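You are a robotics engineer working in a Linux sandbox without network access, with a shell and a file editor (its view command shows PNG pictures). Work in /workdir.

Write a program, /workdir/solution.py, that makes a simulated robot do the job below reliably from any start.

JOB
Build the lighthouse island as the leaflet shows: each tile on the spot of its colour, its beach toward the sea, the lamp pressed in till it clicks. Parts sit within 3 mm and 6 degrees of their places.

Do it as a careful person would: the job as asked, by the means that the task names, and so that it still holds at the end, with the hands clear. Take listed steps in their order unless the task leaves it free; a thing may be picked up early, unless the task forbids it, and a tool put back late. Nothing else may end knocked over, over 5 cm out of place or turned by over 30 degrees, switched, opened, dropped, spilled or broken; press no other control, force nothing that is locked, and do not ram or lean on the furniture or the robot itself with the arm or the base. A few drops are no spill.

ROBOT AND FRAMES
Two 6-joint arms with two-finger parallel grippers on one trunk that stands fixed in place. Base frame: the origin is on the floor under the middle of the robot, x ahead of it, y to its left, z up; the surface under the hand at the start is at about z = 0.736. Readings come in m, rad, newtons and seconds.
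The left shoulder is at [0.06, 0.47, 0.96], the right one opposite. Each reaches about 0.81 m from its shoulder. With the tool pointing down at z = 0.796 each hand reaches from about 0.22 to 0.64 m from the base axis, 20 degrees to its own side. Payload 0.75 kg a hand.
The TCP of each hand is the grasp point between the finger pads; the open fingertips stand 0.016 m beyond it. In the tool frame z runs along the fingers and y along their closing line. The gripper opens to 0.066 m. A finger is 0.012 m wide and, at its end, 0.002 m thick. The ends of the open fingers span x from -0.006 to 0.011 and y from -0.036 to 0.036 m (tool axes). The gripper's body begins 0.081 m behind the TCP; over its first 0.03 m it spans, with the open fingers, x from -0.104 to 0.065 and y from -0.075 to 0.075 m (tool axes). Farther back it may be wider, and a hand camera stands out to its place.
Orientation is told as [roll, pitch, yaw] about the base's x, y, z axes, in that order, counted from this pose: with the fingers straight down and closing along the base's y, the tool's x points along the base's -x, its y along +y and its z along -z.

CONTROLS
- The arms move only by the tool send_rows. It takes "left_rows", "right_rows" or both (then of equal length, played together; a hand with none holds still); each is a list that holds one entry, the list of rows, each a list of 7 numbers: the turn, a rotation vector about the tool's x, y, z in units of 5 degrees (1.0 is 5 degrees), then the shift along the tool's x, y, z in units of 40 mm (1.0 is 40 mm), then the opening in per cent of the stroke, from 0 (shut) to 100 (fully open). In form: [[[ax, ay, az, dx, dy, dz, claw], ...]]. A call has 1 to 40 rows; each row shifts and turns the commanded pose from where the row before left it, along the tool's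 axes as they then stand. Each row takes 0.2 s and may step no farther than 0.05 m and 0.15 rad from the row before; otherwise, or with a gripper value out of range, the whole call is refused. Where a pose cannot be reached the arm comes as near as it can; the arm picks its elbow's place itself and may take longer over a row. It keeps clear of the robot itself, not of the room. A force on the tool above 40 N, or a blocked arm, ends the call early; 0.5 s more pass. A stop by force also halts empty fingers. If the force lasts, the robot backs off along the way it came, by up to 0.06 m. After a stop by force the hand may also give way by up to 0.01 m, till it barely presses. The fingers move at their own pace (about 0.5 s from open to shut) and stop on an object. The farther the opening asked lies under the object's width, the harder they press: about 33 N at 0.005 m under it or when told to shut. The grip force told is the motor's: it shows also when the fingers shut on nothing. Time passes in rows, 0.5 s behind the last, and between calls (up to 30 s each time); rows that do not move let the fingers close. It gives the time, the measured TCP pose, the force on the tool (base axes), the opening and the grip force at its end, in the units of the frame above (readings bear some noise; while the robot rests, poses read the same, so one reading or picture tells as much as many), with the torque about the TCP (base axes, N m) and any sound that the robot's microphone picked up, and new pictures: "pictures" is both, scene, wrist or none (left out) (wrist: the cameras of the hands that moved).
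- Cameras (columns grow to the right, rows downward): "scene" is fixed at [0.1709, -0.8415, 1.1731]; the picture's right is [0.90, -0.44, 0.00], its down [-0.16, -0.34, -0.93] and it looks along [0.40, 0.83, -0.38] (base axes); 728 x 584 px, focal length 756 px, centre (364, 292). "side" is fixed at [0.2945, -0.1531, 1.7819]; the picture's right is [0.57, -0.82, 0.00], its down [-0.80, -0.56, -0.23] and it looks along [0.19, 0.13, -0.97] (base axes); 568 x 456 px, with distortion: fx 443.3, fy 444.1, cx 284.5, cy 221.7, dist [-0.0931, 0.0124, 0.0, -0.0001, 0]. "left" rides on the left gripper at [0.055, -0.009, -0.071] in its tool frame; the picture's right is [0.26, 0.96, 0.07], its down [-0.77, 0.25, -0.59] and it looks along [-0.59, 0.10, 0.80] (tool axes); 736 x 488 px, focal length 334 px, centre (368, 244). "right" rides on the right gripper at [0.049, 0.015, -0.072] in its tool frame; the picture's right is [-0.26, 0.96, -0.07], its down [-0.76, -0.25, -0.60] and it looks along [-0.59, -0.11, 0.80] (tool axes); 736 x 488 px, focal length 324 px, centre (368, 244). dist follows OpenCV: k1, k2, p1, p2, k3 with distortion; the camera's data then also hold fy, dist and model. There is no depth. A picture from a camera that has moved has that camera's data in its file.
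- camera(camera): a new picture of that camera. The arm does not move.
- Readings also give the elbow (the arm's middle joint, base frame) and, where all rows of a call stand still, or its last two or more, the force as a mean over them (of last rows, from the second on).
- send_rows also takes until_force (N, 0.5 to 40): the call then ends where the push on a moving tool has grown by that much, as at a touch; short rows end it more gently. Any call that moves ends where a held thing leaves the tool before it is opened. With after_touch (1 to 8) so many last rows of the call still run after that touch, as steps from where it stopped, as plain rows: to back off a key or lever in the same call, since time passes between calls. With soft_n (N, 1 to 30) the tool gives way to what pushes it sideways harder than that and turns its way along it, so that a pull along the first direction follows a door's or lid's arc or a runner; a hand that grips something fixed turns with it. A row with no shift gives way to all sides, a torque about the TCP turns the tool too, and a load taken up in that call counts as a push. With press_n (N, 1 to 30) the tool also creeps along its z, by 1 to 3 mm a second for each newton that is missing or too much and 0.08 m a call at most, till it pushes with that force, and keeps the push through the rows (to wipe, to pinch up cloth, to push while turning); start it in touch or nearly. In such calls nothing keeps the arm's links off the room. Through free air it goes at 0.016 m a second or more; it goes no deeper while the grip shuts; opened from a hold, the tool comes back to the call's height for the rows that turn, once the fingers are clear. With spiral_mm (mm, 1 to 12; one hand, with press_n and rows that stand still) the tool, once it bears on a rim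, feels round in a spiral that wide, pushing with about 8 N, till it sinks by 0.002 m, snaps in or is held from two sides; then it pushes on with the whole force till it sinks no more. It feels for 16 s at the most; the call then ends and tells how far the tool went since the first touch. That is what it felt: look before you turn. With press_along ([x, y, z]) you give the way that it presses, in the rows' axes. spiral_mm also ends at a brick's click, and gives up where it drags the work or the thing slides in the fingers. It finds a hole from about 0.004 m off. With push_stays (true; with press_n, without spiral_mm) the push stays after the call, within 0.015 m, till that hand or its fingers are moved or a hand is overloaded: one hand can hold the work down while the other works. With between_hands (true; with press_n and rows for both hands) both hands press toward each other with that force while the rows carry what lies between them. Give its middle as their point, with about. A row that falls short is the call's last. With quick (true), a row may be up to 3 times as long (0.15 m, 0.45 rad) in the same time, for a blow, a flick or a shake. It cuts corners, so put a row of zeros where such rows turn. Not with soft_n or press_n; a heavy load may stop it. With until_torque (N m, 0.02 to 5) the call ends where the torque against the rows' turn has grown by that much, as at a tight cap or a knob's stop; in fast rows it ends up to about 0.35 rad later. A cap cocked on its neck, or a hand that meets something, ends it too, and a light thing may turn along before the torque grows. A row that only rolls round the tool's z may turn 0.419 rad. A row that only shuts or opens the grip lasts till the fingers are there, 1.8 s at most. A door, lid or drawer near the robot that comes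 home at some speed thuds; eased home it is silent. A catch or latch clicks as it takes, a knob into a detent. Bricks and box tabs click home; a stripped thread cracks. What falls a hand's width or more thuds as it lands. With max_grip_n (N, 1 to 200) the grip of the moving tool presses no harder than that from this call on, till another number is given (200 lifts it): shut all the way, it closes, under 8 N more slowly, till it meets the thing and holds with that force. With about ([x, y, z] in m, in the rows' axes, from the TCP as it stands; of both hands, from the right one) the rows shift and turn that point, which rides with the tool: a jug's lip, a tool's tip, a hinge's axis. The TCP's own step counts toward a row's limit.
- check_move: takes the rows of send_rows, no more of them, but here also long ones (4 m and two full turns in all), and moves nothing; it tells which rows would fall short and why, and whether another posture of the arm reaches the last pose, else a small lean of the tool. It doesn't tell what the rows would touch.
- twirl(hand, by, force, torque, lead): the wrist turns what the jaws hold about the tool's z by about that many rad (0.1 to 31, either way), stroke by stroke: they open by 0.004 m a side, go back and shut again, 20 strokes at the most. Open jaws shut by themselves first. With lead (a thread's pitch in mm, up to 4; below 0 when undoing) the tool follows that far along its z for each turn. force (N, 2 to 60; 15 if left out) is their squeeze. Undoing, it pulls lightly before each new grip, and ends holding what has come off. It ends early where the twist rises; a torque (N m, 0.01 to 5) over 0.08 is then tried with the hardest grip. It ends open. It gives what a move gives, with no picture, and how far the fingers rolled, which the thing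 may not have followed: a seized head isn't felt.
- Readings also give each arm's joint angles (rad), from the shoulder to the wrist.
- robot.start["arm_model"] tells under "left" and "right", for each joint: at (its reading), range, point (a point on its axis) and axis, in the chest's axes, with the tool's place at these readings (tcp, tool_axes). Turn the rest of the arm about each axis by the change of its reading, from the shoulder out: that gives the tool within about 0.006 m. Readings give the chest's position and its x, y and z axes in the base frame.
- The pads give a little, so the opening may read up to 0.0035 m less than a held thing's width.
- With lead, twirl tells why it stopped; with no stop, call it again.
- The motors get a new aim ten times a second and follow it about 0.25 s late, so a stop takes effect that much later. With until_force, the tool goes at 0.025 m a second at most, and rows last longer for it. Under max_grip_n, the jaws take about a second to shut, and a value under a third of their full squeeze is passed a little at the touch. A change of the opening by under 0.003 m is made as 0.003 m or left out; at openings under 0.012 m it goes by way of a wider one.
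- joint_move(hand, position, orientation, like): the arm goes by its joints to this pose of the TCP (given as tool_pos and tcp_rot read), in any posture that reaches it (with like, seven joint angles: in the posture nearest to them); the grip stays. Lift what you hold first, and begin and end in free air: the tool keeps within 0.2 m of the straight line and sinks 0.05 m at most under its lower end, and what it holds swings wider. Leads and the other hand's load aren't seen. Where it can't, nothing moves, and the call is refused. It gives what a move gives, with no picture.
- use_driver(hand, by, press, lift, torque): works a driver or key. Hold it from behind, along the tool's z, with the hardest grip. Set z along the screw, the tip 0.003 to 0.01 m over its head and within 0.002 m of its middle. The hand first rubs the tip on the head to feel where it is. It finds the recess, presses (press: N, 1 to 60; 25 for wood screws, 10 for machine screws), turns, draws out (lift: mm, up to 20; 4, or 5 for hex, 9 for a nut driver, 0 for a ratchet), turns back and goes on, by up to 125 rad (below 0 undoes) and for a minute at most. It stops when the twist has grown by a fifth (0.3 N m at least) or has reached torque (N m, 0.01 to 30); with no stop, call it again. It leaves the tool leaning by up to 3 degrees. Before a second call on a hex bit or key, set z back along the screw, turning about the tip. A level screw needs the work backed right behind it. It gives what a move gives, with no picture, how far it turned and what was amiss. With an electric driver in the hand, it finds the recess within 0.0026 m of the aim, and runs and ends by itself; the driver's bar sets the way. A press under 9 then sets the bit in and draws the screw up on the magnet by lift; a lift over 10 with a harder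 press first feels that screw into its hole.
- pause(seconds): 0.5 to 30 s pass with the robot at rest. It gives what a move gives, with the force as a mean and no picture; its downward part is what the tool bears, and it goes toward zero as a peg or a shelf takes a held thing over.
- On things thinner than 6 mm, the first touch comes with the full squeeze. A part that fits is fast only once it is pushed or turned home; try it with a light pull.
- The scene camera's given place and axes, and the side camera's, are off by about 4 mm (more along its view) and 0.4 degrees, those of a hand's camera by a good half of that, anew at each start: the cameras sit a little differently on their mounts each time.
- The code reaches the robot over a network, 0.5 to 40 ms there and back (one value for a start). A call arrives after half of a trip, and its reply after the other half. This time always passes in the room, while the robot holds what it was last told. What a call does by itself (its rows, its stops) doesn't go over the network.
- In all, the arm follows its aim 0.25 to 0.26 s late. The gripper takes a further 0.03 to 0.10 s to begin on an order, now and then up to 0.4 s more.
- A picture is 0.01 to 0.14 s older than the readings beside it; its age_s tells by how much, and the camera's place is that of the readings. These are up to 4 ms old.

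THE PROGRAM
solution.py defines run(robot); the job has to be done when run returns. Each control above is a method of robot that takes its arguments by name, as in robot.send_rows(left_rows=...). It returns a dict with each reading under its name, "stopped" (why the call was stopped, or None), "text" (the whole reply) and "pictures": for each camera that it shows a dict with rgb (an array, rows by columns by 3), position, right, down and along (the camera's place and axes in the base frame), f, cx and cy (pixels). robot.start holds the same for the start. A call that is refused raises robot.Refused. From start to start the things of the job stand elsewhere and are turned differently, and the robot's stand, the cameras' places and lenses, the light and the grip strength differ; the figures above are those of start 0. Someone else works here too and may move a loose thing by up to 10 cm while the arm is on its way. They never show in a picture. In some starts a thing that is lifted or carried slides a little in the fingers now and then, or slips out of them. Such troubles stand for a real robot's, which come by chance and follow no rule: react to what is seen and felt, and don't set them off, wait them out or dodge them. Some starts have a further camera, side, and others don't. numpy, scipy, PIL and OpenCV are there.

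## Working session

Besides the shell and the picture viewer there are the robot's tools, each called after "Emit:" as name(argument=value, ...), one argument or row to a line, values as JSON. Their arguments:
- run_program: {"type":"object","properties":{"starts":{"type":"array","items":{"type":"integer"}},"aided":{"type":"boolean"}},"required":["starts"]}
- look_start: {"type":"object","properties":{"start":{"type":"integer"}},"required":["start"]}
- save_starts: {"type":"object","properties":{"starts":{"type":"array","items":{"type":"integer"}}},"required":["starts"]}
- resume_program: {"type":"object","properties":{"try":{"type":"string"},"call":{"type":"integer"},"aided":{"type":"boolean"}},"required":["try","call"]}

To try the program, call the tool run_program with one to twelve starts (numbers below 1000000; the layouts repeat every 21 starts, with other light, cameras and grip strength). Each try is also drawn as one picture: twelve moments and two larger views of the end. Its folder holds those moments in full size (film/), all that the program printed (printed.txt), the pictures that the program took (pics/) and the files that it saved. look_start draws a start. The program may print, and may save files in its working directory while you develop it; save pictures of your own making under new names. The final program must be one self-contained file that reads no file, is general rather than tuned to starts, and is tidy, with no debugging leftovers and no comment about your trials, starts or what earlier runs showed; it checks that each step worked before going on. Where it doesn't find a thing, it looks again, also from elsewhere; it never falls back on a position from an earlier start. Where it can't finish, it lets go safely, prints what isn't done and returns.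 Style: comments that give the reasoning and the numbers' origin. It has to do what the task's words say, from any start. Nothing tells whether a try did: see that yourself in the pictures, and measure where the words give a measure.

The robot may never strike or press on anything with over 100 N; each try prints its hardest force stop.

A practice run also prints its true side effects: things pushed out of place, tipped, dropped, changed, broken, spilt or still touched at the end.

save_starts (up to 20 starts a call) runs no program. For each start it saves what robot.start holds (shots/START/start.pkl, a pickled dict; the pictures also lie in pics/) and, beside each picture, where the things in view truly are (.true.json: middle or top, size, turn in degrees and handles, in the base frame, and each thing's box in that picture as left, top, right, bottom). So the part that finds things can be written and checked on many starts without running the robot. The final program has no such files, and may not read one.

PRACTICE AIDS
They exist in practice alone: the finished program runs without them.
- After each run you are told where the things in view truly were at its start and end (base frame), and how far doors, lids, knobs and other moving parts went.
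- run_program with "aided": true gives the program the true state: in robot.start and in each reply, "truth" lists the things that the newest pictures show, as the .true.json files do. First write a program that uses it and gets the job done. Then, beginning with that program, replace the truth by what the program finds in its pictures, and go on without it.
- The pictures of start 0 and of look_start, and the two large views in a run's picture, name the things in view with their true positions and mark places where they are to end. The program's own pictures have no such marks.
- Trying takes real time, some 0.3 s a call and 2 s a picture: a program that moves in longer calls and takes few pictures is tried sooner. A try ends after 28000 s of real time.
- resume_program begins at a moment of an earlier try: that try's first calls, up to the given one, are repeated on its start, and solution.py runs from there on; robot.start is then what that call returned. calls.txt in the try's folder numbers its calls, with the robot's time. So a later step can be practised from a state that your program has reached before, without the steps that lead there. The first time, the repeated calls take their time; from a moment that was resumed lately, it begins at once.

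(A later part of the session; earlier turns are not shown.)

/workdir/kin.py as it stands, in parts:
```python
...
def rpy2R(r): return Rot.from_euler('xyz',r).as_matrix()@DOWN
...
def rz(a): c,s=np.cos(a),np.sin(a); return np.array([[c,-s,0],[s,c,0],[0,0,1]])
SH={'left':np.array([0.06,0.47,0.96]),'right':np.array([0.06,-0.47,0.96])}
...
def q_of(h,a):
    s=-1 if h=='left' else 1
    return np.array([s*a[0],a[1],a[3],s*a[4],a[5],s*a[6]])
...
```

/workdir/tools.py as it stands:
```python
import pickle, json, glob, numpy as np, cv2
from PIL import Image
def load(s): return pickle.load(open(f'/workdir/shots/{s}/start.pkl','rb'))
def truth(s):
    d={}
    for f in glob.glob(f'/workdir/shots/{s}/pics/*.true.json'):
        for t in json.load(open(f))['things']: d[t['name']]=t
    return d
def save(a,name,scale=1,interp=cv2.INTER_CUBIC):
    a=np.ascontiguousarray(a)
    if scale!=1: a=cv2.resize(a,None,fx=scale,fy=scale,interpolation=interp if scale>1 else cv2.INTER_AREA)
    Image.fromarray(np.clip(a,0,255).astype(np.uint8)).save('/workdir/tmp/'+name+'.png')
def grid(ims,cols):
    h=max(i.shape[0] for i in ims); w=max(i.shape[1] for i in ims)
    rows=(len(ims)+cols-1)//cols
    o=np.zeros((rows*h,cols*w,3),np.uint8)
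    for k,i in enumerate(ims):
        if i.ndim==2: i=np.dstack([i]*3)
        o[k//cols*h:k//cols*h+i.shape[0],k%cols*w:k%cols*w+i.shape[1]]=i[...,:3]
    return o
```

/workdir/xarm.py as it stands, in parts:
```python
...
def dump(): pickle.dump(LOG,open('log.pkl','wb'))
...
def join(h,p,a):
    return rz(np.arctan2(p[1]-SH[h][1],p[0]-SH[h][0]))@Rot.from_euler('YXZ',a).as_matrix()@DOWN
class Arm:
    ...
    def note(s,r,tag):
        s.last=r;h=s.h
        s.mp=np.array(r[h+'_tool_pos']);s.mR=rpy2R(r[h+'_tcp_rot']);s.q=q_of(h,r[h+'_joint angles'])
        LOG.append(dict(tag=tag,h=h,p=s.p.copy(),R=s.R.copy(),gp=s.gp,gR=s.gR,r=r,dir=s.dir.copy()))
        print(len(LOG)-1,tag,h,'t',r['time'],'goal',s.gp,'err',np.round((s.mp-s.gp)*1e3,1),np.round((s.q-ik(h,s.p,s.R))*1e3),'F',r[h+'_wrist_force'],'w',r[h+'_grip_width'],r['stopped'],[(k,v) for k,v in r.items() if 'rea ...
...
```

View /workdir/tmp/b.png

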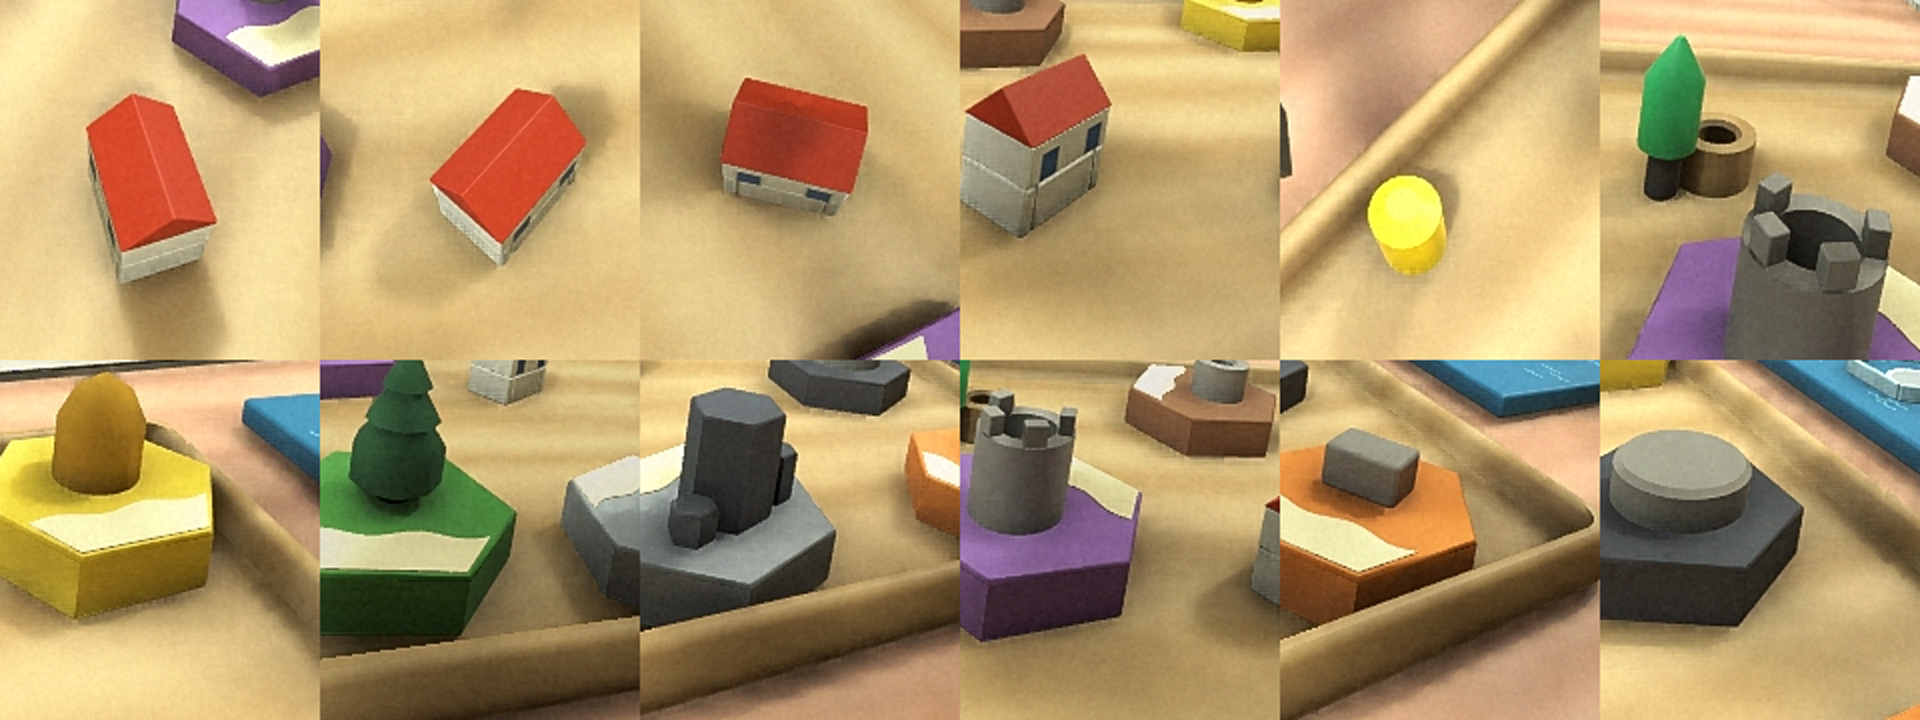

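View /workdir/tmp/c.png

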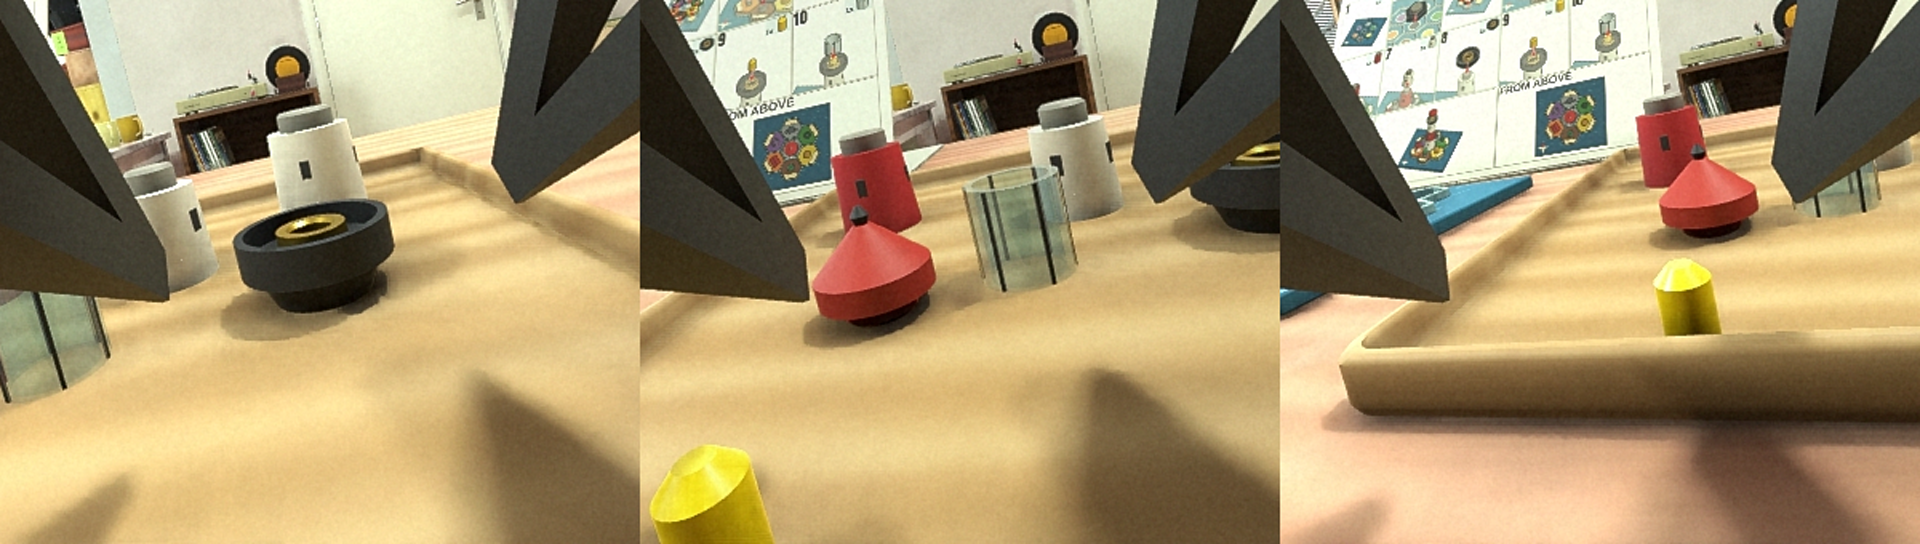

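```bash
cd /workdir && cat > fing.py <<'EOF'
from tools import *; from kin import *
np.set_printoptions(precision=4,suppress=True,linewidth=200)
def mount(r,h):
    c=r['pictures'][h];p=np.array(r[h+'_tool_pos']);R=rpy2R(r[h+'_tcp_rot'])
    return R.T@(c['position']-p),R.T@np.array([c['right'],c['down'],c['along']]).T,c['f']
if __name__=='__main__':
    for h in ('left','right'):
        M=[mount(load(i),h) for i in range(20)]
        P=np.array([m[0] for m in M]);A=np.array([Rot.from_matrix(m[1]@M[0][1].T).as_rotvec() for m in M]);f=[m[2] for m in M]
        print(h,P.min(0),P.max(0),np.degrees(A.min(0)),np.degrees(A.max(0)),min(f),max(f),set(k for i in range(20) for k in load(i)['pictures'][h]))
    L=pickle.load(open('runs/002_start0/log.pkl','rb'))
    for i in (6,7,8,9,11,13): print(mount(L[i]['r'],'left')[0],mount(L[i]['r'],'left')[1][:,2])
    ims=[]
    for r,h in [(L[7]['r'],'left'),(L[8]['r'],'left'),(L[9]['r'],'left'),(load(1),'right'),(load(4),'left'),(load(11),'right')]:
        a=r['pictures'][h]['rgb'];a=(255*(a/255.)**0.6).astype(np.uint8);p,R,f=mount(r,h);w=r[h+'_grip_width']
        for sg in (1,-1):
            for z,x0,x1,t in ((.016,-.006,.006,.002),(0,-.011,.011,.008),(-.02,-.02,.02,.016),(-.04,-.028,.028,.024)):
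                P=np.array([[x,sg*(w/2+y),z] for x,y in ((x0,0),(x1,0),(x1,t),(x0,t))]);C=(P-p)@R
                cv2.polylines(a,[np.int32((C[:,:2]/C[:,2:]*f+[367.5,243.5])*16)],True,(0,255,0),1,cv2.LINE_AA,4)
        ims.append(a[120:])
    save(grid(ims,2),'a',1.25)
EOF
python3 fing.py
```

```text
left [ 0.0441 -0.0181 -0.0732] [ 0.0562 -0.0067 -0.0683] [-10.8987  -3.6905  -1.8562] [0.6236 3.8019 3.3277] 288.9 358.2 {'f', 'down', 'rgb', 'age_s', 'cx', 'position', 'along', 'cy', 'right'}
right [ 0.0444  0.0085 -0.0761] [ 0.056   0.0211 -0.0701] [-1.3624 -3.1138 -5.3044] [10.1368  6.4749  5.0447] 289.1 362.2 {'f', 'down', 'rgb', 'age_s', 'cx', 'position', 'along', 'cy', 'right'}
[ 0.0552 -0.009  -0.0699] [-0.5858  0.0959  0.8047]
[ 0.055  -0.0092 -0.0702] [-0.5858  0.0966  0.8046]
[ 0.0553 -0.0092 -0.0698] [-0.5869  0.0959  0.804 ]
[ 0.0551 -0.0092 -0.0698] [-0.5859  0.0972  0.8045]
[ 0.0547 -0.0093 -0.07  ] [-0.5856  0.0959  0.8048]
[ 0.055  -0.0091 -0.07  ] [-0.5856  0.0974  0.8047]
```

View /workdir/tmp/a.png

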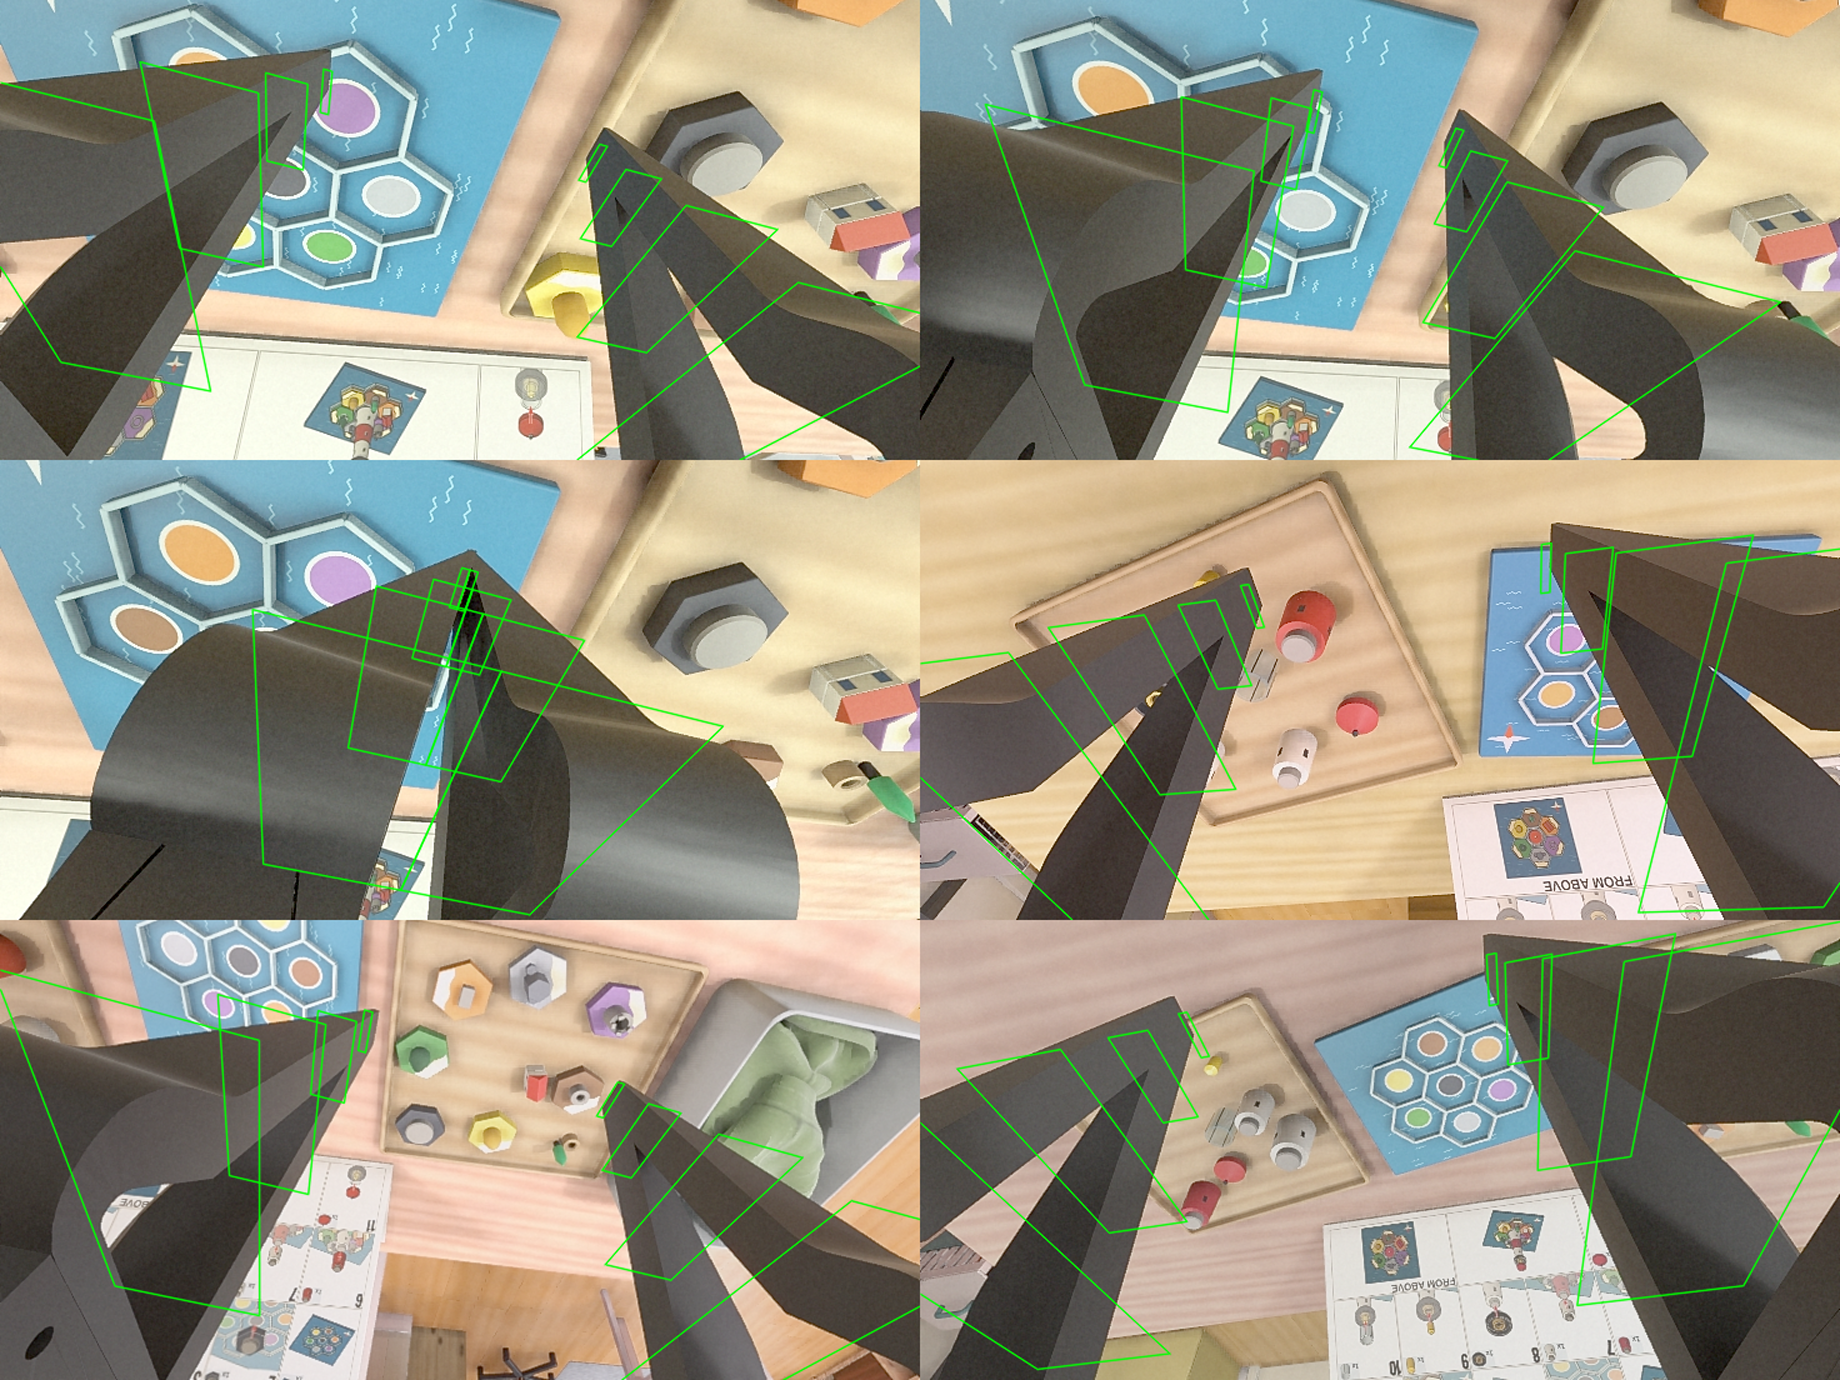

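```bash
cd /workdir && python3 -c "
from tools import *
L=pickle.load(open('runs/004_start0/log.pkl','rb'))
a=L[10]['r']['pictures']['right']['rgb'];b=L[3]['r']['pictures']['right']['rgb']
save(grid([a[0:330,180:580][::-1,::-1],b[0:330,180:580][::-1,::-1]],2),'a',2.3)
"
```

```text
(no output)
```

View /workdir/tmp/a.png

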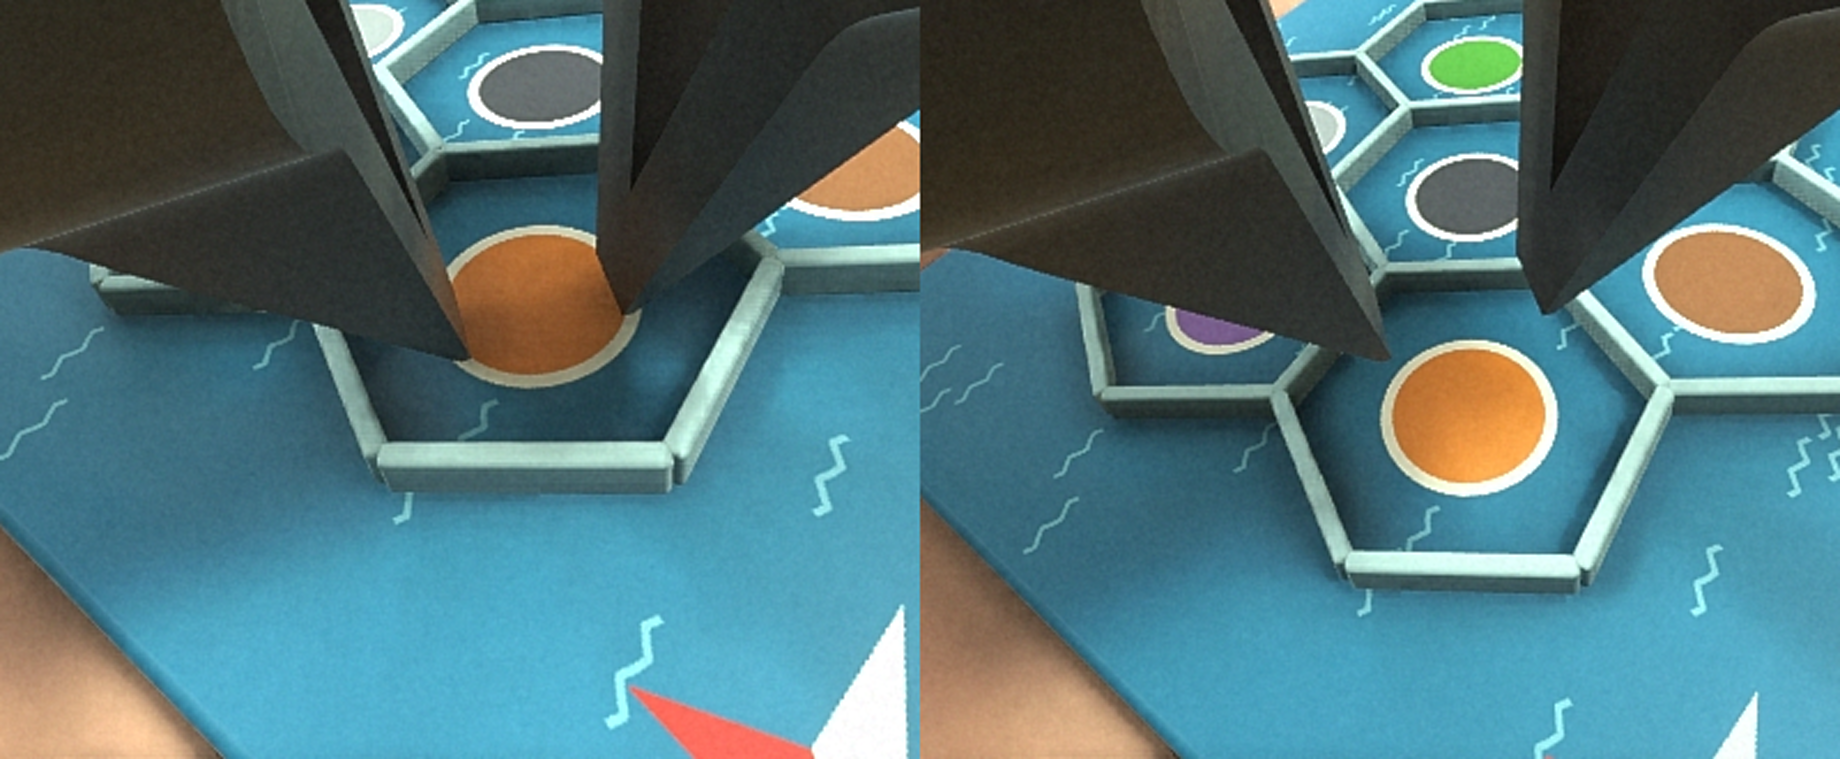

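```bash
cd /workdir && cat > vis.py <<'EOF'
import numpy as np, cv2
from scipy.spatial.transform import Rotation as Rot
from kin import *
MM=1e-3
def pose(R=np.eye(3),p=(0,0,0)):
    T=np.eye(4);T[:3,:3]=R;T[:3,3]=p;return T
inv=np.linalg.inv
def apply(T,P): return P@T[:3,:3].T+T[:3,3]
def unit(v): return v/(np.linalg.norm(v,axis=-1,keepdims=True)+1e-12)
def lathe(profile,mat,n=32,at=(0,0),phase=0):
    a=np.radians(phase)+np.arange(n+1)*2*np.pi/n
    k=1 if n<16 else 1+(np.pi/n)**2/3
    ring=lambda r,z:np.c_[at[0]+k*r*np.cos(a),at[1]+k*r*np.sin(a),np.full(n+1,z)]
    out=[]
    for (r0,z0),(r1,z1) in zip(profile,profile[1:]):
        A,B=ring(r0,z0),ring(r1,z1)
        for i in range(n):
            out.append((np.array([A[i]]+[A[i+1]]*int(r0>0)+[B[i+1]]*int(r1>0)+[B[i]]),mat))
    return out
def loft(rings,mat,caps=True):
    rings=[np.array(r,float) for r in rings];n=len(rings[0])
    out=[(np.array([A[i],A[(i+1)%n],B[(i+1)%n],B[i]]),mat) for A,B in zip(rings,rings[1:]) for i in range(n)]
    return out+([(rings[0][::-1],mat),(rings[-1],mat)] if caps else [])
def rect(x,y,z): return [(-x,-y,z),(x,-y,z),(x,y,z),(-x,y,z)]
def moved(polys,T): return [(apply(T,p),m) for p,m in polys]
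class Shape:
    def __init__(s,polys):
        s.V=np.vstack([p for p,_ in polys])*MM;tri=[];s.mat=[];edges={};k=0;first=[]
        keys=[tuple(v) for v in np.round(s.V*1e5+0.123).astype(int)]
        for f,(p,m) in enumerate(polys):
            n=len(p);first.append(len(tri))
            tri+=[(k,k+i,k+i+1) for i in range(1,n-1)];s.mat+=[m]*(n-2)
            for i in range(n):
                a,b=k+i,k+(i+1)%n
                edges.setdefault(frozenset((keys[a],keys[b])),[a,b]).append(first[-1])
            k+=n
        s.tri=np.array(tri);C=s.V[s.tri];s.N=unit(np.cross(C[:,1]-C[:,0],C[:,2]-C[:,0]));s.D=(s.N*C[:,0]).sum(1)
        E=np.array([(e[0],e[1],e[2],e[-1]) for e in edges.values()]);s.E=E[:,:2];s.EF=E[:,2:]
        s.crease=(E[:,2]==E[:,3])|((s.N[E[:,2]]*s.N[E[:,3]]).sum(1)<0.8)
        s.mid=(s.V.min(0)+s.V.max(0))/2;s.rad=np.linalg.norm(s.V-s.mid,axis=1).max();s.mat=np.array(s.mat)
        s.solid=s.mat!='glass'
    def hides(s,eye,P):
        d=P-eye;u=unit(d);c=s.mid-eye
        near=np.flatnonzero(c@c-(u@c)**2<s.rad**2);out=np.zeros(len(P),bool)
        front=(s.N@eye-s.D>1e-6)&s.solid
        if len(near) and front.any():
            M=inv((s.V[s.tri[front]]-eye).transpose(0,2,1)).astype('f4')
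            D=(d[near]-u[near]*0.0008).T.astype('f4')
            a,b,c=M[:,0]@D,M[:,1]@D,M[:,2]@D
            out[near]=((np.minimum(np.minimum(a,b),c)>-1e-4)&(a+b+c>1)).any(0)
        return out
    def outline(s,eye,gap):
        front=(s.N@eye>s.D);a,b=front[s.EF].T
        e=np.flatnonzero((a!=b)|(s.crease&(a|b|~s.solid[s.EF[:,0]])))
        A,B=s.V[s.E[e,0]],s.V[s.E[e,1]]
        ang=np.linalg.norm(unit(A-eye)-unit(B-eye),axis=1)+1e-9;cum=np.cumsum(ang)
        at=np.arange(gap/2,cum[-1],gap);i=np.searchsorted(cum,at);t=(cum[i]-at)/ang[i]
        P=A[i]+(B-A)[i]*t[:,None];ok=~s.hides(eye,P)
        return P[ok],unit(B-A)[i][ok],e[i][ok],t[ok]
class View:
    def __init__(s,r,h):
        c=r['pictures'][h];s.rgb=c['rgb'];s.f=c['f'];s.c=np.array([c['cx'],c['cy']])-0.5;s.h=h;s.r=r
        s.T=pose(Rot.from_matrix(np.array([c['right'],c['down'],c['along']]).T).as_matrix(),c['position'])
        s.img=cv2.GaussianBlur(np.sqrt(s.rgb.astype('f4')+8)*22,(0,0),0.7)
        if h in SH:
            s.tool=pose(rpy2R(r[h+'_tcp_rot']),r[h+'_tool_pos']);s.mount=inv(s.tool)@s.T;s.w=r[h+'_grip_width'];s.q=q_of(h,r[h+'_joint angles'])
        s.free=np.ones(s.rgb.shape[:2],np.uint8)
    def px(s,C): return C[...,:2]/np.maximum(C[...,2:],1e-3)*s.f+s.c
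    def inside(s,u):
        H,W=s.free.shape;x,y=np.round(u).astype(int).T
        return (x>2)&(y>2)&(x<W-3)&(y<H-3)&(s.free[y.clip(0,H-1),x.clip(0,W-1)]>0)
    def edges(s,u,n,reach):
        k=np.arange(-reach-1,reach+1.01,0.5);t=n[:,::-1]*[1,-1]
        prof=0
        for o in (-1.2,0,1.2):
            m=((u+o*t)[:,None]+k[:,None]*n[:,None]).astype('f4');prof=prof+cv2.remap(s.img,m,None,cv2.INTER_CUBIC,borderMode=cv2.BORDER_REPLICATE)/3
        g=np.linalg.norm(prof[:,2:]-prof[:,:-2],axis=2);k=k[2:-2]
        a,b,c=g[:,:-2],g[:,1:-1],g[:,2:]
        sc=np.where((b>=a)&(b>c),b*np.exp(-(k/reach)**2*1.5),0);j=sc.argmax(1);i=np.arange(len(u))
        a,b,c=a[i,j],b[i,j],c[i,j]
        off=k[j]+0.25*(a-c)/np.minimum(a-2*b+c,-1e-6)
        ok=sc[i,j]>0
        return np.where(ok,off,0),np.where(ok,b**3/(b**3+7.**3),0)
def draw(v,items,zoom=2,box=None,gap=2.5):
    U=[]
    for sh,T in items:
        P=sh.outline(inv(T)[:3,3],gap/v.f)[0];C=apply(T,P)
        for s2,T2 in items:
            if T2 is not T: C=C[~s2.hides(inv(T2)[:3,3],apply(inv(T2),C))]
        u=v.px(C);U.append(u[v.inside(u)])
    U=np.vstack(U)
    if box is None: box=(0,0,v.rgb.shape[1],v.rgb.shape[0])
    elif np.isscalar(box):
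        c=(U.min(0)+U.max(0))/2 if len(U) else v.c;hw=max(np.ptp(U,axis=0))/2+8 if len(U) else 100;zoom=box/2/hw;box=(c[0]-hw,c[1]-hw,c[0]+hw,c[1]+hw)
    A=np.array([[zoom,0,-box[0]*zoom],[0,zoom,-box[1]*zoom]],float)
    a=cv2.warpAffine((255*(v.rgb/255.)**0.8).astype(np.uint8),A,(int(round((box[2]-box[0])*zoom)),int(round((box[3]-box[1])*zoom))),flags=cv2.INTER_CUBIC)
    for u in U: cv2.circle(a,tuple(int(x) for x in (u-box[:2])*zoom*16),10,(255,0,255),-1,cv2.LINE_AA,4)
    return a
EOF
cat > mods.py <<'EOF'
from vis import *
CELL={'forest':30,'crag':90,'heath':150,'garden':210,'harbour':270,'field':330}
def board(X=110,Y=105,H=12,pitch=58,wall=1.5,top=19,r0=12,r1=13.6):
    o=loft([rect(X,Y,0),rect(X,Y,H)],'sea')
    cs={'rock':np.zeros(2),**{n:pitch*np.array([np.cos(np.radians(a)),np.sin(np.radians(a))]) for n,a in CELL.items()}}
    k=1/np.cos(np.pi/6);rim=[]
    for n,c in cs.items():
        o+=lathe([(r0,H+.1),(0,H+.1)],n,24,c)+lathe([(r1,H+.05),(0,H+.05)],'white',24,c)
        o+=lathe([(pitch/2*k,top),((pitch/2-wall)*k,top),((pitch/2-wall)*k,H)],'rib',6,c)
        if n!='rock':
            for a,b in ((-90,-30),(-30,-30),(30,30)):
                d=lambda a:np.array([np.cos(np.radians(CELL[n]+a)),np.sin(np.radians(CELL[n]+a))])
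                rim.append((c+d(a)*pitch/2*k,d(b)*wall*k))
    o+=loft([[(*(p+w*d),z) for p,d in rim] for w,z in ((1,H),(1,top),(0,top))],'rib',False)
    return o
def finger(sg,xa=9.,xb=-3.,zt=16.,t0=2.,xa1=22.,xb1=-16.,t1=22.,xo=22.,y0=0.):
    r=[[(xb1,y0,-25),(xa1,y0,-25),(xo,t1,-25),(xb1,t1,-25)],[(xb,y0,zt),(xa,y0,zt),(xa,t0,zt),(xb,t0,zt)]]
    r=np.array(r)*[1,sg,1]
    return loft(r if sg>0 else r[:,::-1],'finger')
EOF
cat > ba.py <<'EOF'
from tools import *; from mods import *
import inspect
np.set_printoptions(precision=2,suppress=True,linewidth=200)
def defaults(fn): return {k:p.default for k,p in inspect.signature(fn).parameters.items() if p.default is not inspect._empty}
def twist(x): return pose(Rot.from_rotvec(x[3:]).as_matrix(),x[:3])
def roughmask(v):
    M=inv(v.mount)
    for sg in (1,-1):
        S=[[(x,sg*(v.w*500+y),z) for x in (x0,x1) for y in (-2,t)] for z,x0,x1,t in ((17,-5,13,4),(-22,-14,26,24),(-32,-16,33,30),(-55,-24,36,34))]
        for a,b in zip(S,S[1:]): cv2.fillConvexPoly(v.free,cv2.convexHull(v.px(apply(M,np.array(a+b)*MM)).astype(np.int32)),0)
    return v
def coarse(v,sh,T,R=30):
    P,t,_,_=sh.outline(inv(T)[:3,3],3/v.f);C=apply(T,P);u=v.px(C);n=unit(v.px(C+t@T[:3,:3].T*1e-4)-u)[:,::-1]*[1,-1]
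    gx=cv2.Sobel(v.img,-1,1,0)/8;gy=cv2.Sobel(v.img,-1,0,1)/8;xx,xy,yy=(gx*gx).sum(2),(gx*gy).sum(2),(gy*gy).sum(2)
    w=v.free/(xx+yy+100);A=cv2.GaussianBlur(np.dstack([(xx-yy)*w,2*xy*w]).astype('f4'),(0,0),1.2);A=np.pad(A,((R,R),(R,R),(0,0)))
    S=0
    for (x,y),m in zip(np.round(u).astype(int),n):
        if 0<=x<736 and 0<=y<488: S=S+A[y:y+2*R+1,x:x+2*R+1]@np.array([m[0]**2-m[1]**2,2*m[0]*m[1]],'f4')
    if np.isscalar(S): return T,0
    j=np.array(np.unravel_index(S.argmax(),S.shape))[::-1]-R
    c=np.median(u[v.inside(u)],0);a=unit(np.r_[c-v.c,v.f]);b=unit(np.r_[c+j-v.c,v.f])
    return pose(Rot.from_rotvec(np.cross(a,b)).as_matrix())@T,S.max()/len(u)
def match(v,sh,T,reach,gap=3,others=()):
    P,t,e,tt=sh.outline(inv(T)[:3,3],gap/v.f);C=apply(T,P);u=v.px(C);ok=v.inside(u)
    for s2,T2 in others: ok&=~s2.hides(inv(T2)[:3,3],apply(inv(T2),C))
    P,t,e,tt,C,u=[x[ok] for x in (P,t,e,tt,C,u)]
    if len(u)==0: return P,e,tt,u,u,np.zeros(0),np.zeros(0)
    n=unit(v.px(C+t@T[:3,:3].T*1e-4)-u)[:,::-1]*[1,-1];off,w=v.edges(u,n,reach)
    return P,e,tt,u+off[:,None]*n,n,w,off
def gn(res,x,sig,it=4):
    for _ in range(it):
        r,w,pr=res(x);J=[]
        for i in range(len(x)):
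            y=x.copy();y[i]+=1e-4;r2,_,p2=res(y);J.append(np.r_[r2-r,p2-pr]/1e-4)
        J=np.array(J).T;W=np.r_[w/(1+(r/sig)**2)**2,np.ones(len(pr))]
        H=J.T@(J*W[:,None])+1e-9*np.eye(len(x));x=x-np.linalg.solve(H,J.T@(W*np.r_[r,pr]))
    return x,H
SC=np.array([1e-3]*3+[1e-2]*3)
def refine(v,sh,T,reaches=(10,7,5,3,2),prior=(.05,.05,.05,.3,.3,.1)):
    x=np.zeros(6)
    for reach in reaches:
        P,e,tt,m,n,w,off=match(v,sh,T@twist(x*SC),reach)
        x,_=gn(lambda x:(((v.px(apply(T@twist(x*SC),P))-m)*n).sum(1),w,x*prior),x,reach/2.5)
    return T@twist(x*SC),(w*(abs(off)<1)).mean() if len(w) else 0
def fitdims(fn,par,free,obs,reaches=(3,2,2),prior=(.05,.05,.05,.3,.3,.1),dp=0.5):
    """obs: list of [view,T]; every view has its own pose"""
    par=dict(defaults(fn),**par);p0=np.array([par[k] for k in free],float);X=[np.zeros(6) for _ in obs];p=p0.copy()
    verts=lambda p:np.vstack([a for a,_ in fn(**dict(par,**dict(zip(free,p))))])*MM
    for reach in reaches:
        sh=Shape(fn(**dict(par,**dict(zip(free,p)))))
        Ms=[match(v,sh,T@twist(x*SC),reach,2) for (v,T),x in zip(obs,X)]
        for it in range(4):
            V=verts(p);dV=[verts(p+1e-3*np.eye(len(p))[i]) for i in range(len(p))]
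            A=np.eye(len(p))*dp**2;b=(p-p0)*dp**2;back=[]
            for (v,T),x,(P,e,tt,m,n,w,off) in zip(obs,X,Ms):
                f=lambda V,x:((v.px(apply(T@twist(x*SC),V[sh.E[e,0]]+(V[sh.E[e,1]]-V[sh.E[e,0]])*tt[:,None]))-m)*n).sum(1)
                r=f(V,x);W=w/(1+(r/(reach/3))**2)**2
                Jp=np.array([(f(d,x)-r)/1e-3 for d in dV]).T;Jx=np.array([(f(V,x+1e-3*np.eye(6)[i])-r)/1e-3 for i in range(6)]).T
                Hx=inv(Jx.T@(Jx*W[:,None])+np.diag(prior)**2);gx=Jx.T@(W*r)+np.array(prior)**2*x;B=Jp.T@(Jx*W[:,None])
                A=A+Jp.T@(Jp*W[:,None])-B@Hx@B.T;b=b+Jp.T@(W*r)-B@Hx@gx;back.append((Hx,gx,B))
            d=-np.linalg.solve(A,b);p=p+d
            X=[x-Hx@(gx+B.T@d) for x,(Hx,gx,B) in zip(X,back)]
    print(fn.__name__,', '.join('%s=%.2f'%(k,x) for k,x in zip(free,p)),'| sd',np.sqrt(np.diag(inv(A)))*.5,'| inl',np.array([(m[5]*(abs(m[6])<1)).mean() for m in Ms]))
    for o,x in zip(obs,X): o[1]=o[1]@twist(x*SC)
    return dict(par,**dict(zip(free,p)))
EOF
cat > fitboard.py <<'EOF'
from ba import *
L=pickle.load(open('runs/005_start0/log.pkl','rb'))
sh=Shape(board());obs=[];S=0.9395
for l in L:
    if l['tag']!='board': continue
    v=roughmask(View(l['r'],l['h']));v.l=l
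    T=inv(v.T)@pose(rz(np.radians(-26))*S,[0.299,-0.003,0.736])
    best=(None,0)
    for a in (0,-3,3,-6,6):
        ax=v.T[:3,:3].T@rz(v.q[0])[:,1];c=inv(v.mount)[:3,3];Rr=Rot.from_rotvec(ax*np.radians(a)).as_matrix()
        T1,s=coarse(v,sh,pose(Rr,c-Rr@c)@T,40)
        if s>best[1]: best=(T1,s)
    T2,s2=refine(v,sh,best[0]);print('%.2f/%.2f'%(best[1],s2),end=' ')
    obs.append([v,T2])
print()
par=fitdims(board,{},['Y','H','pitch','wall','top','r0','r1'],obs,(4,3,2))
pickle.dump([(o[0].l,o[1]) for o in obs],open('tmp/boardobs.pkl','wb'))
sh=Shape(board(**par))
save(grid([draw(o[0],[(sh,o[1])],1.25) for o in obs[3::14]],2),'a')
EOF
time python3 fitboard.py
```

```text
0.44/0.62 0.37/0.53 0.22/0.62 0.53/0.51 0.48/0.64 0.44/0.74 0.35/0.63 0.49/0.59 0.42/0.60 0.44/0.40 0.43/0.67 0.40/0.61 0.49/0.61 0.27/0.43 0.52/0.68 0.44/0.46 0.44/0.80 0.26/0.53 0.49/0.66 0.23/0.57 0.41/0.79 0.60/0.55 0.47/0.80 0.35/0.51 0.59/0.63 0.26/0.56 0.20/0.40 0.24/0.43 0.14/0.27 0.25/0.46 0.20/0.40 0.37/0.49 0.18/0.32 0.28/0.51 0.20/0.48 0.13/0.41 0.20/0.45 0.21/0.48 0.16/0.33 0.22/0.53 0.16/0.30 0.28/0.48 0.17/0.47 0.14/0.36 0.16/0.32 0.29/0.45 0.20/0.35 0.14/0.27 0.15/0.38 0.30/0.45 0.14/0.30 0.26/0.41 
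board Y=104.56, H=11.82, pitch=56.54, wall=1.40, top=18.39, r0=13.08, r1=13.09 | sd [0.01 0.04 0.   0.   0.04 0.   0.  ] | inl [0.91 0.51 0.91 0.51 0.89 0.94 0.9  0.7  0.9  0.84 0.95 0.58 0.91 0.66 0.94 0.9  0.94 0.72 0.92 0.95 0.92 0.5  0.92 0.53 0.85 0.58 0.4  0.72 0.27 0.55 0.48 0.55 0.33 0.6  0.56 0.5  0.49 0.56 0.35
 0.76 0.31 0.91 0.5  0.43 0.33 0.85 0.47 0.28 0.4  0.5  0.32 0.42]
real	0m22.684s
user	0m37.070s
sys	0m4.726s
```

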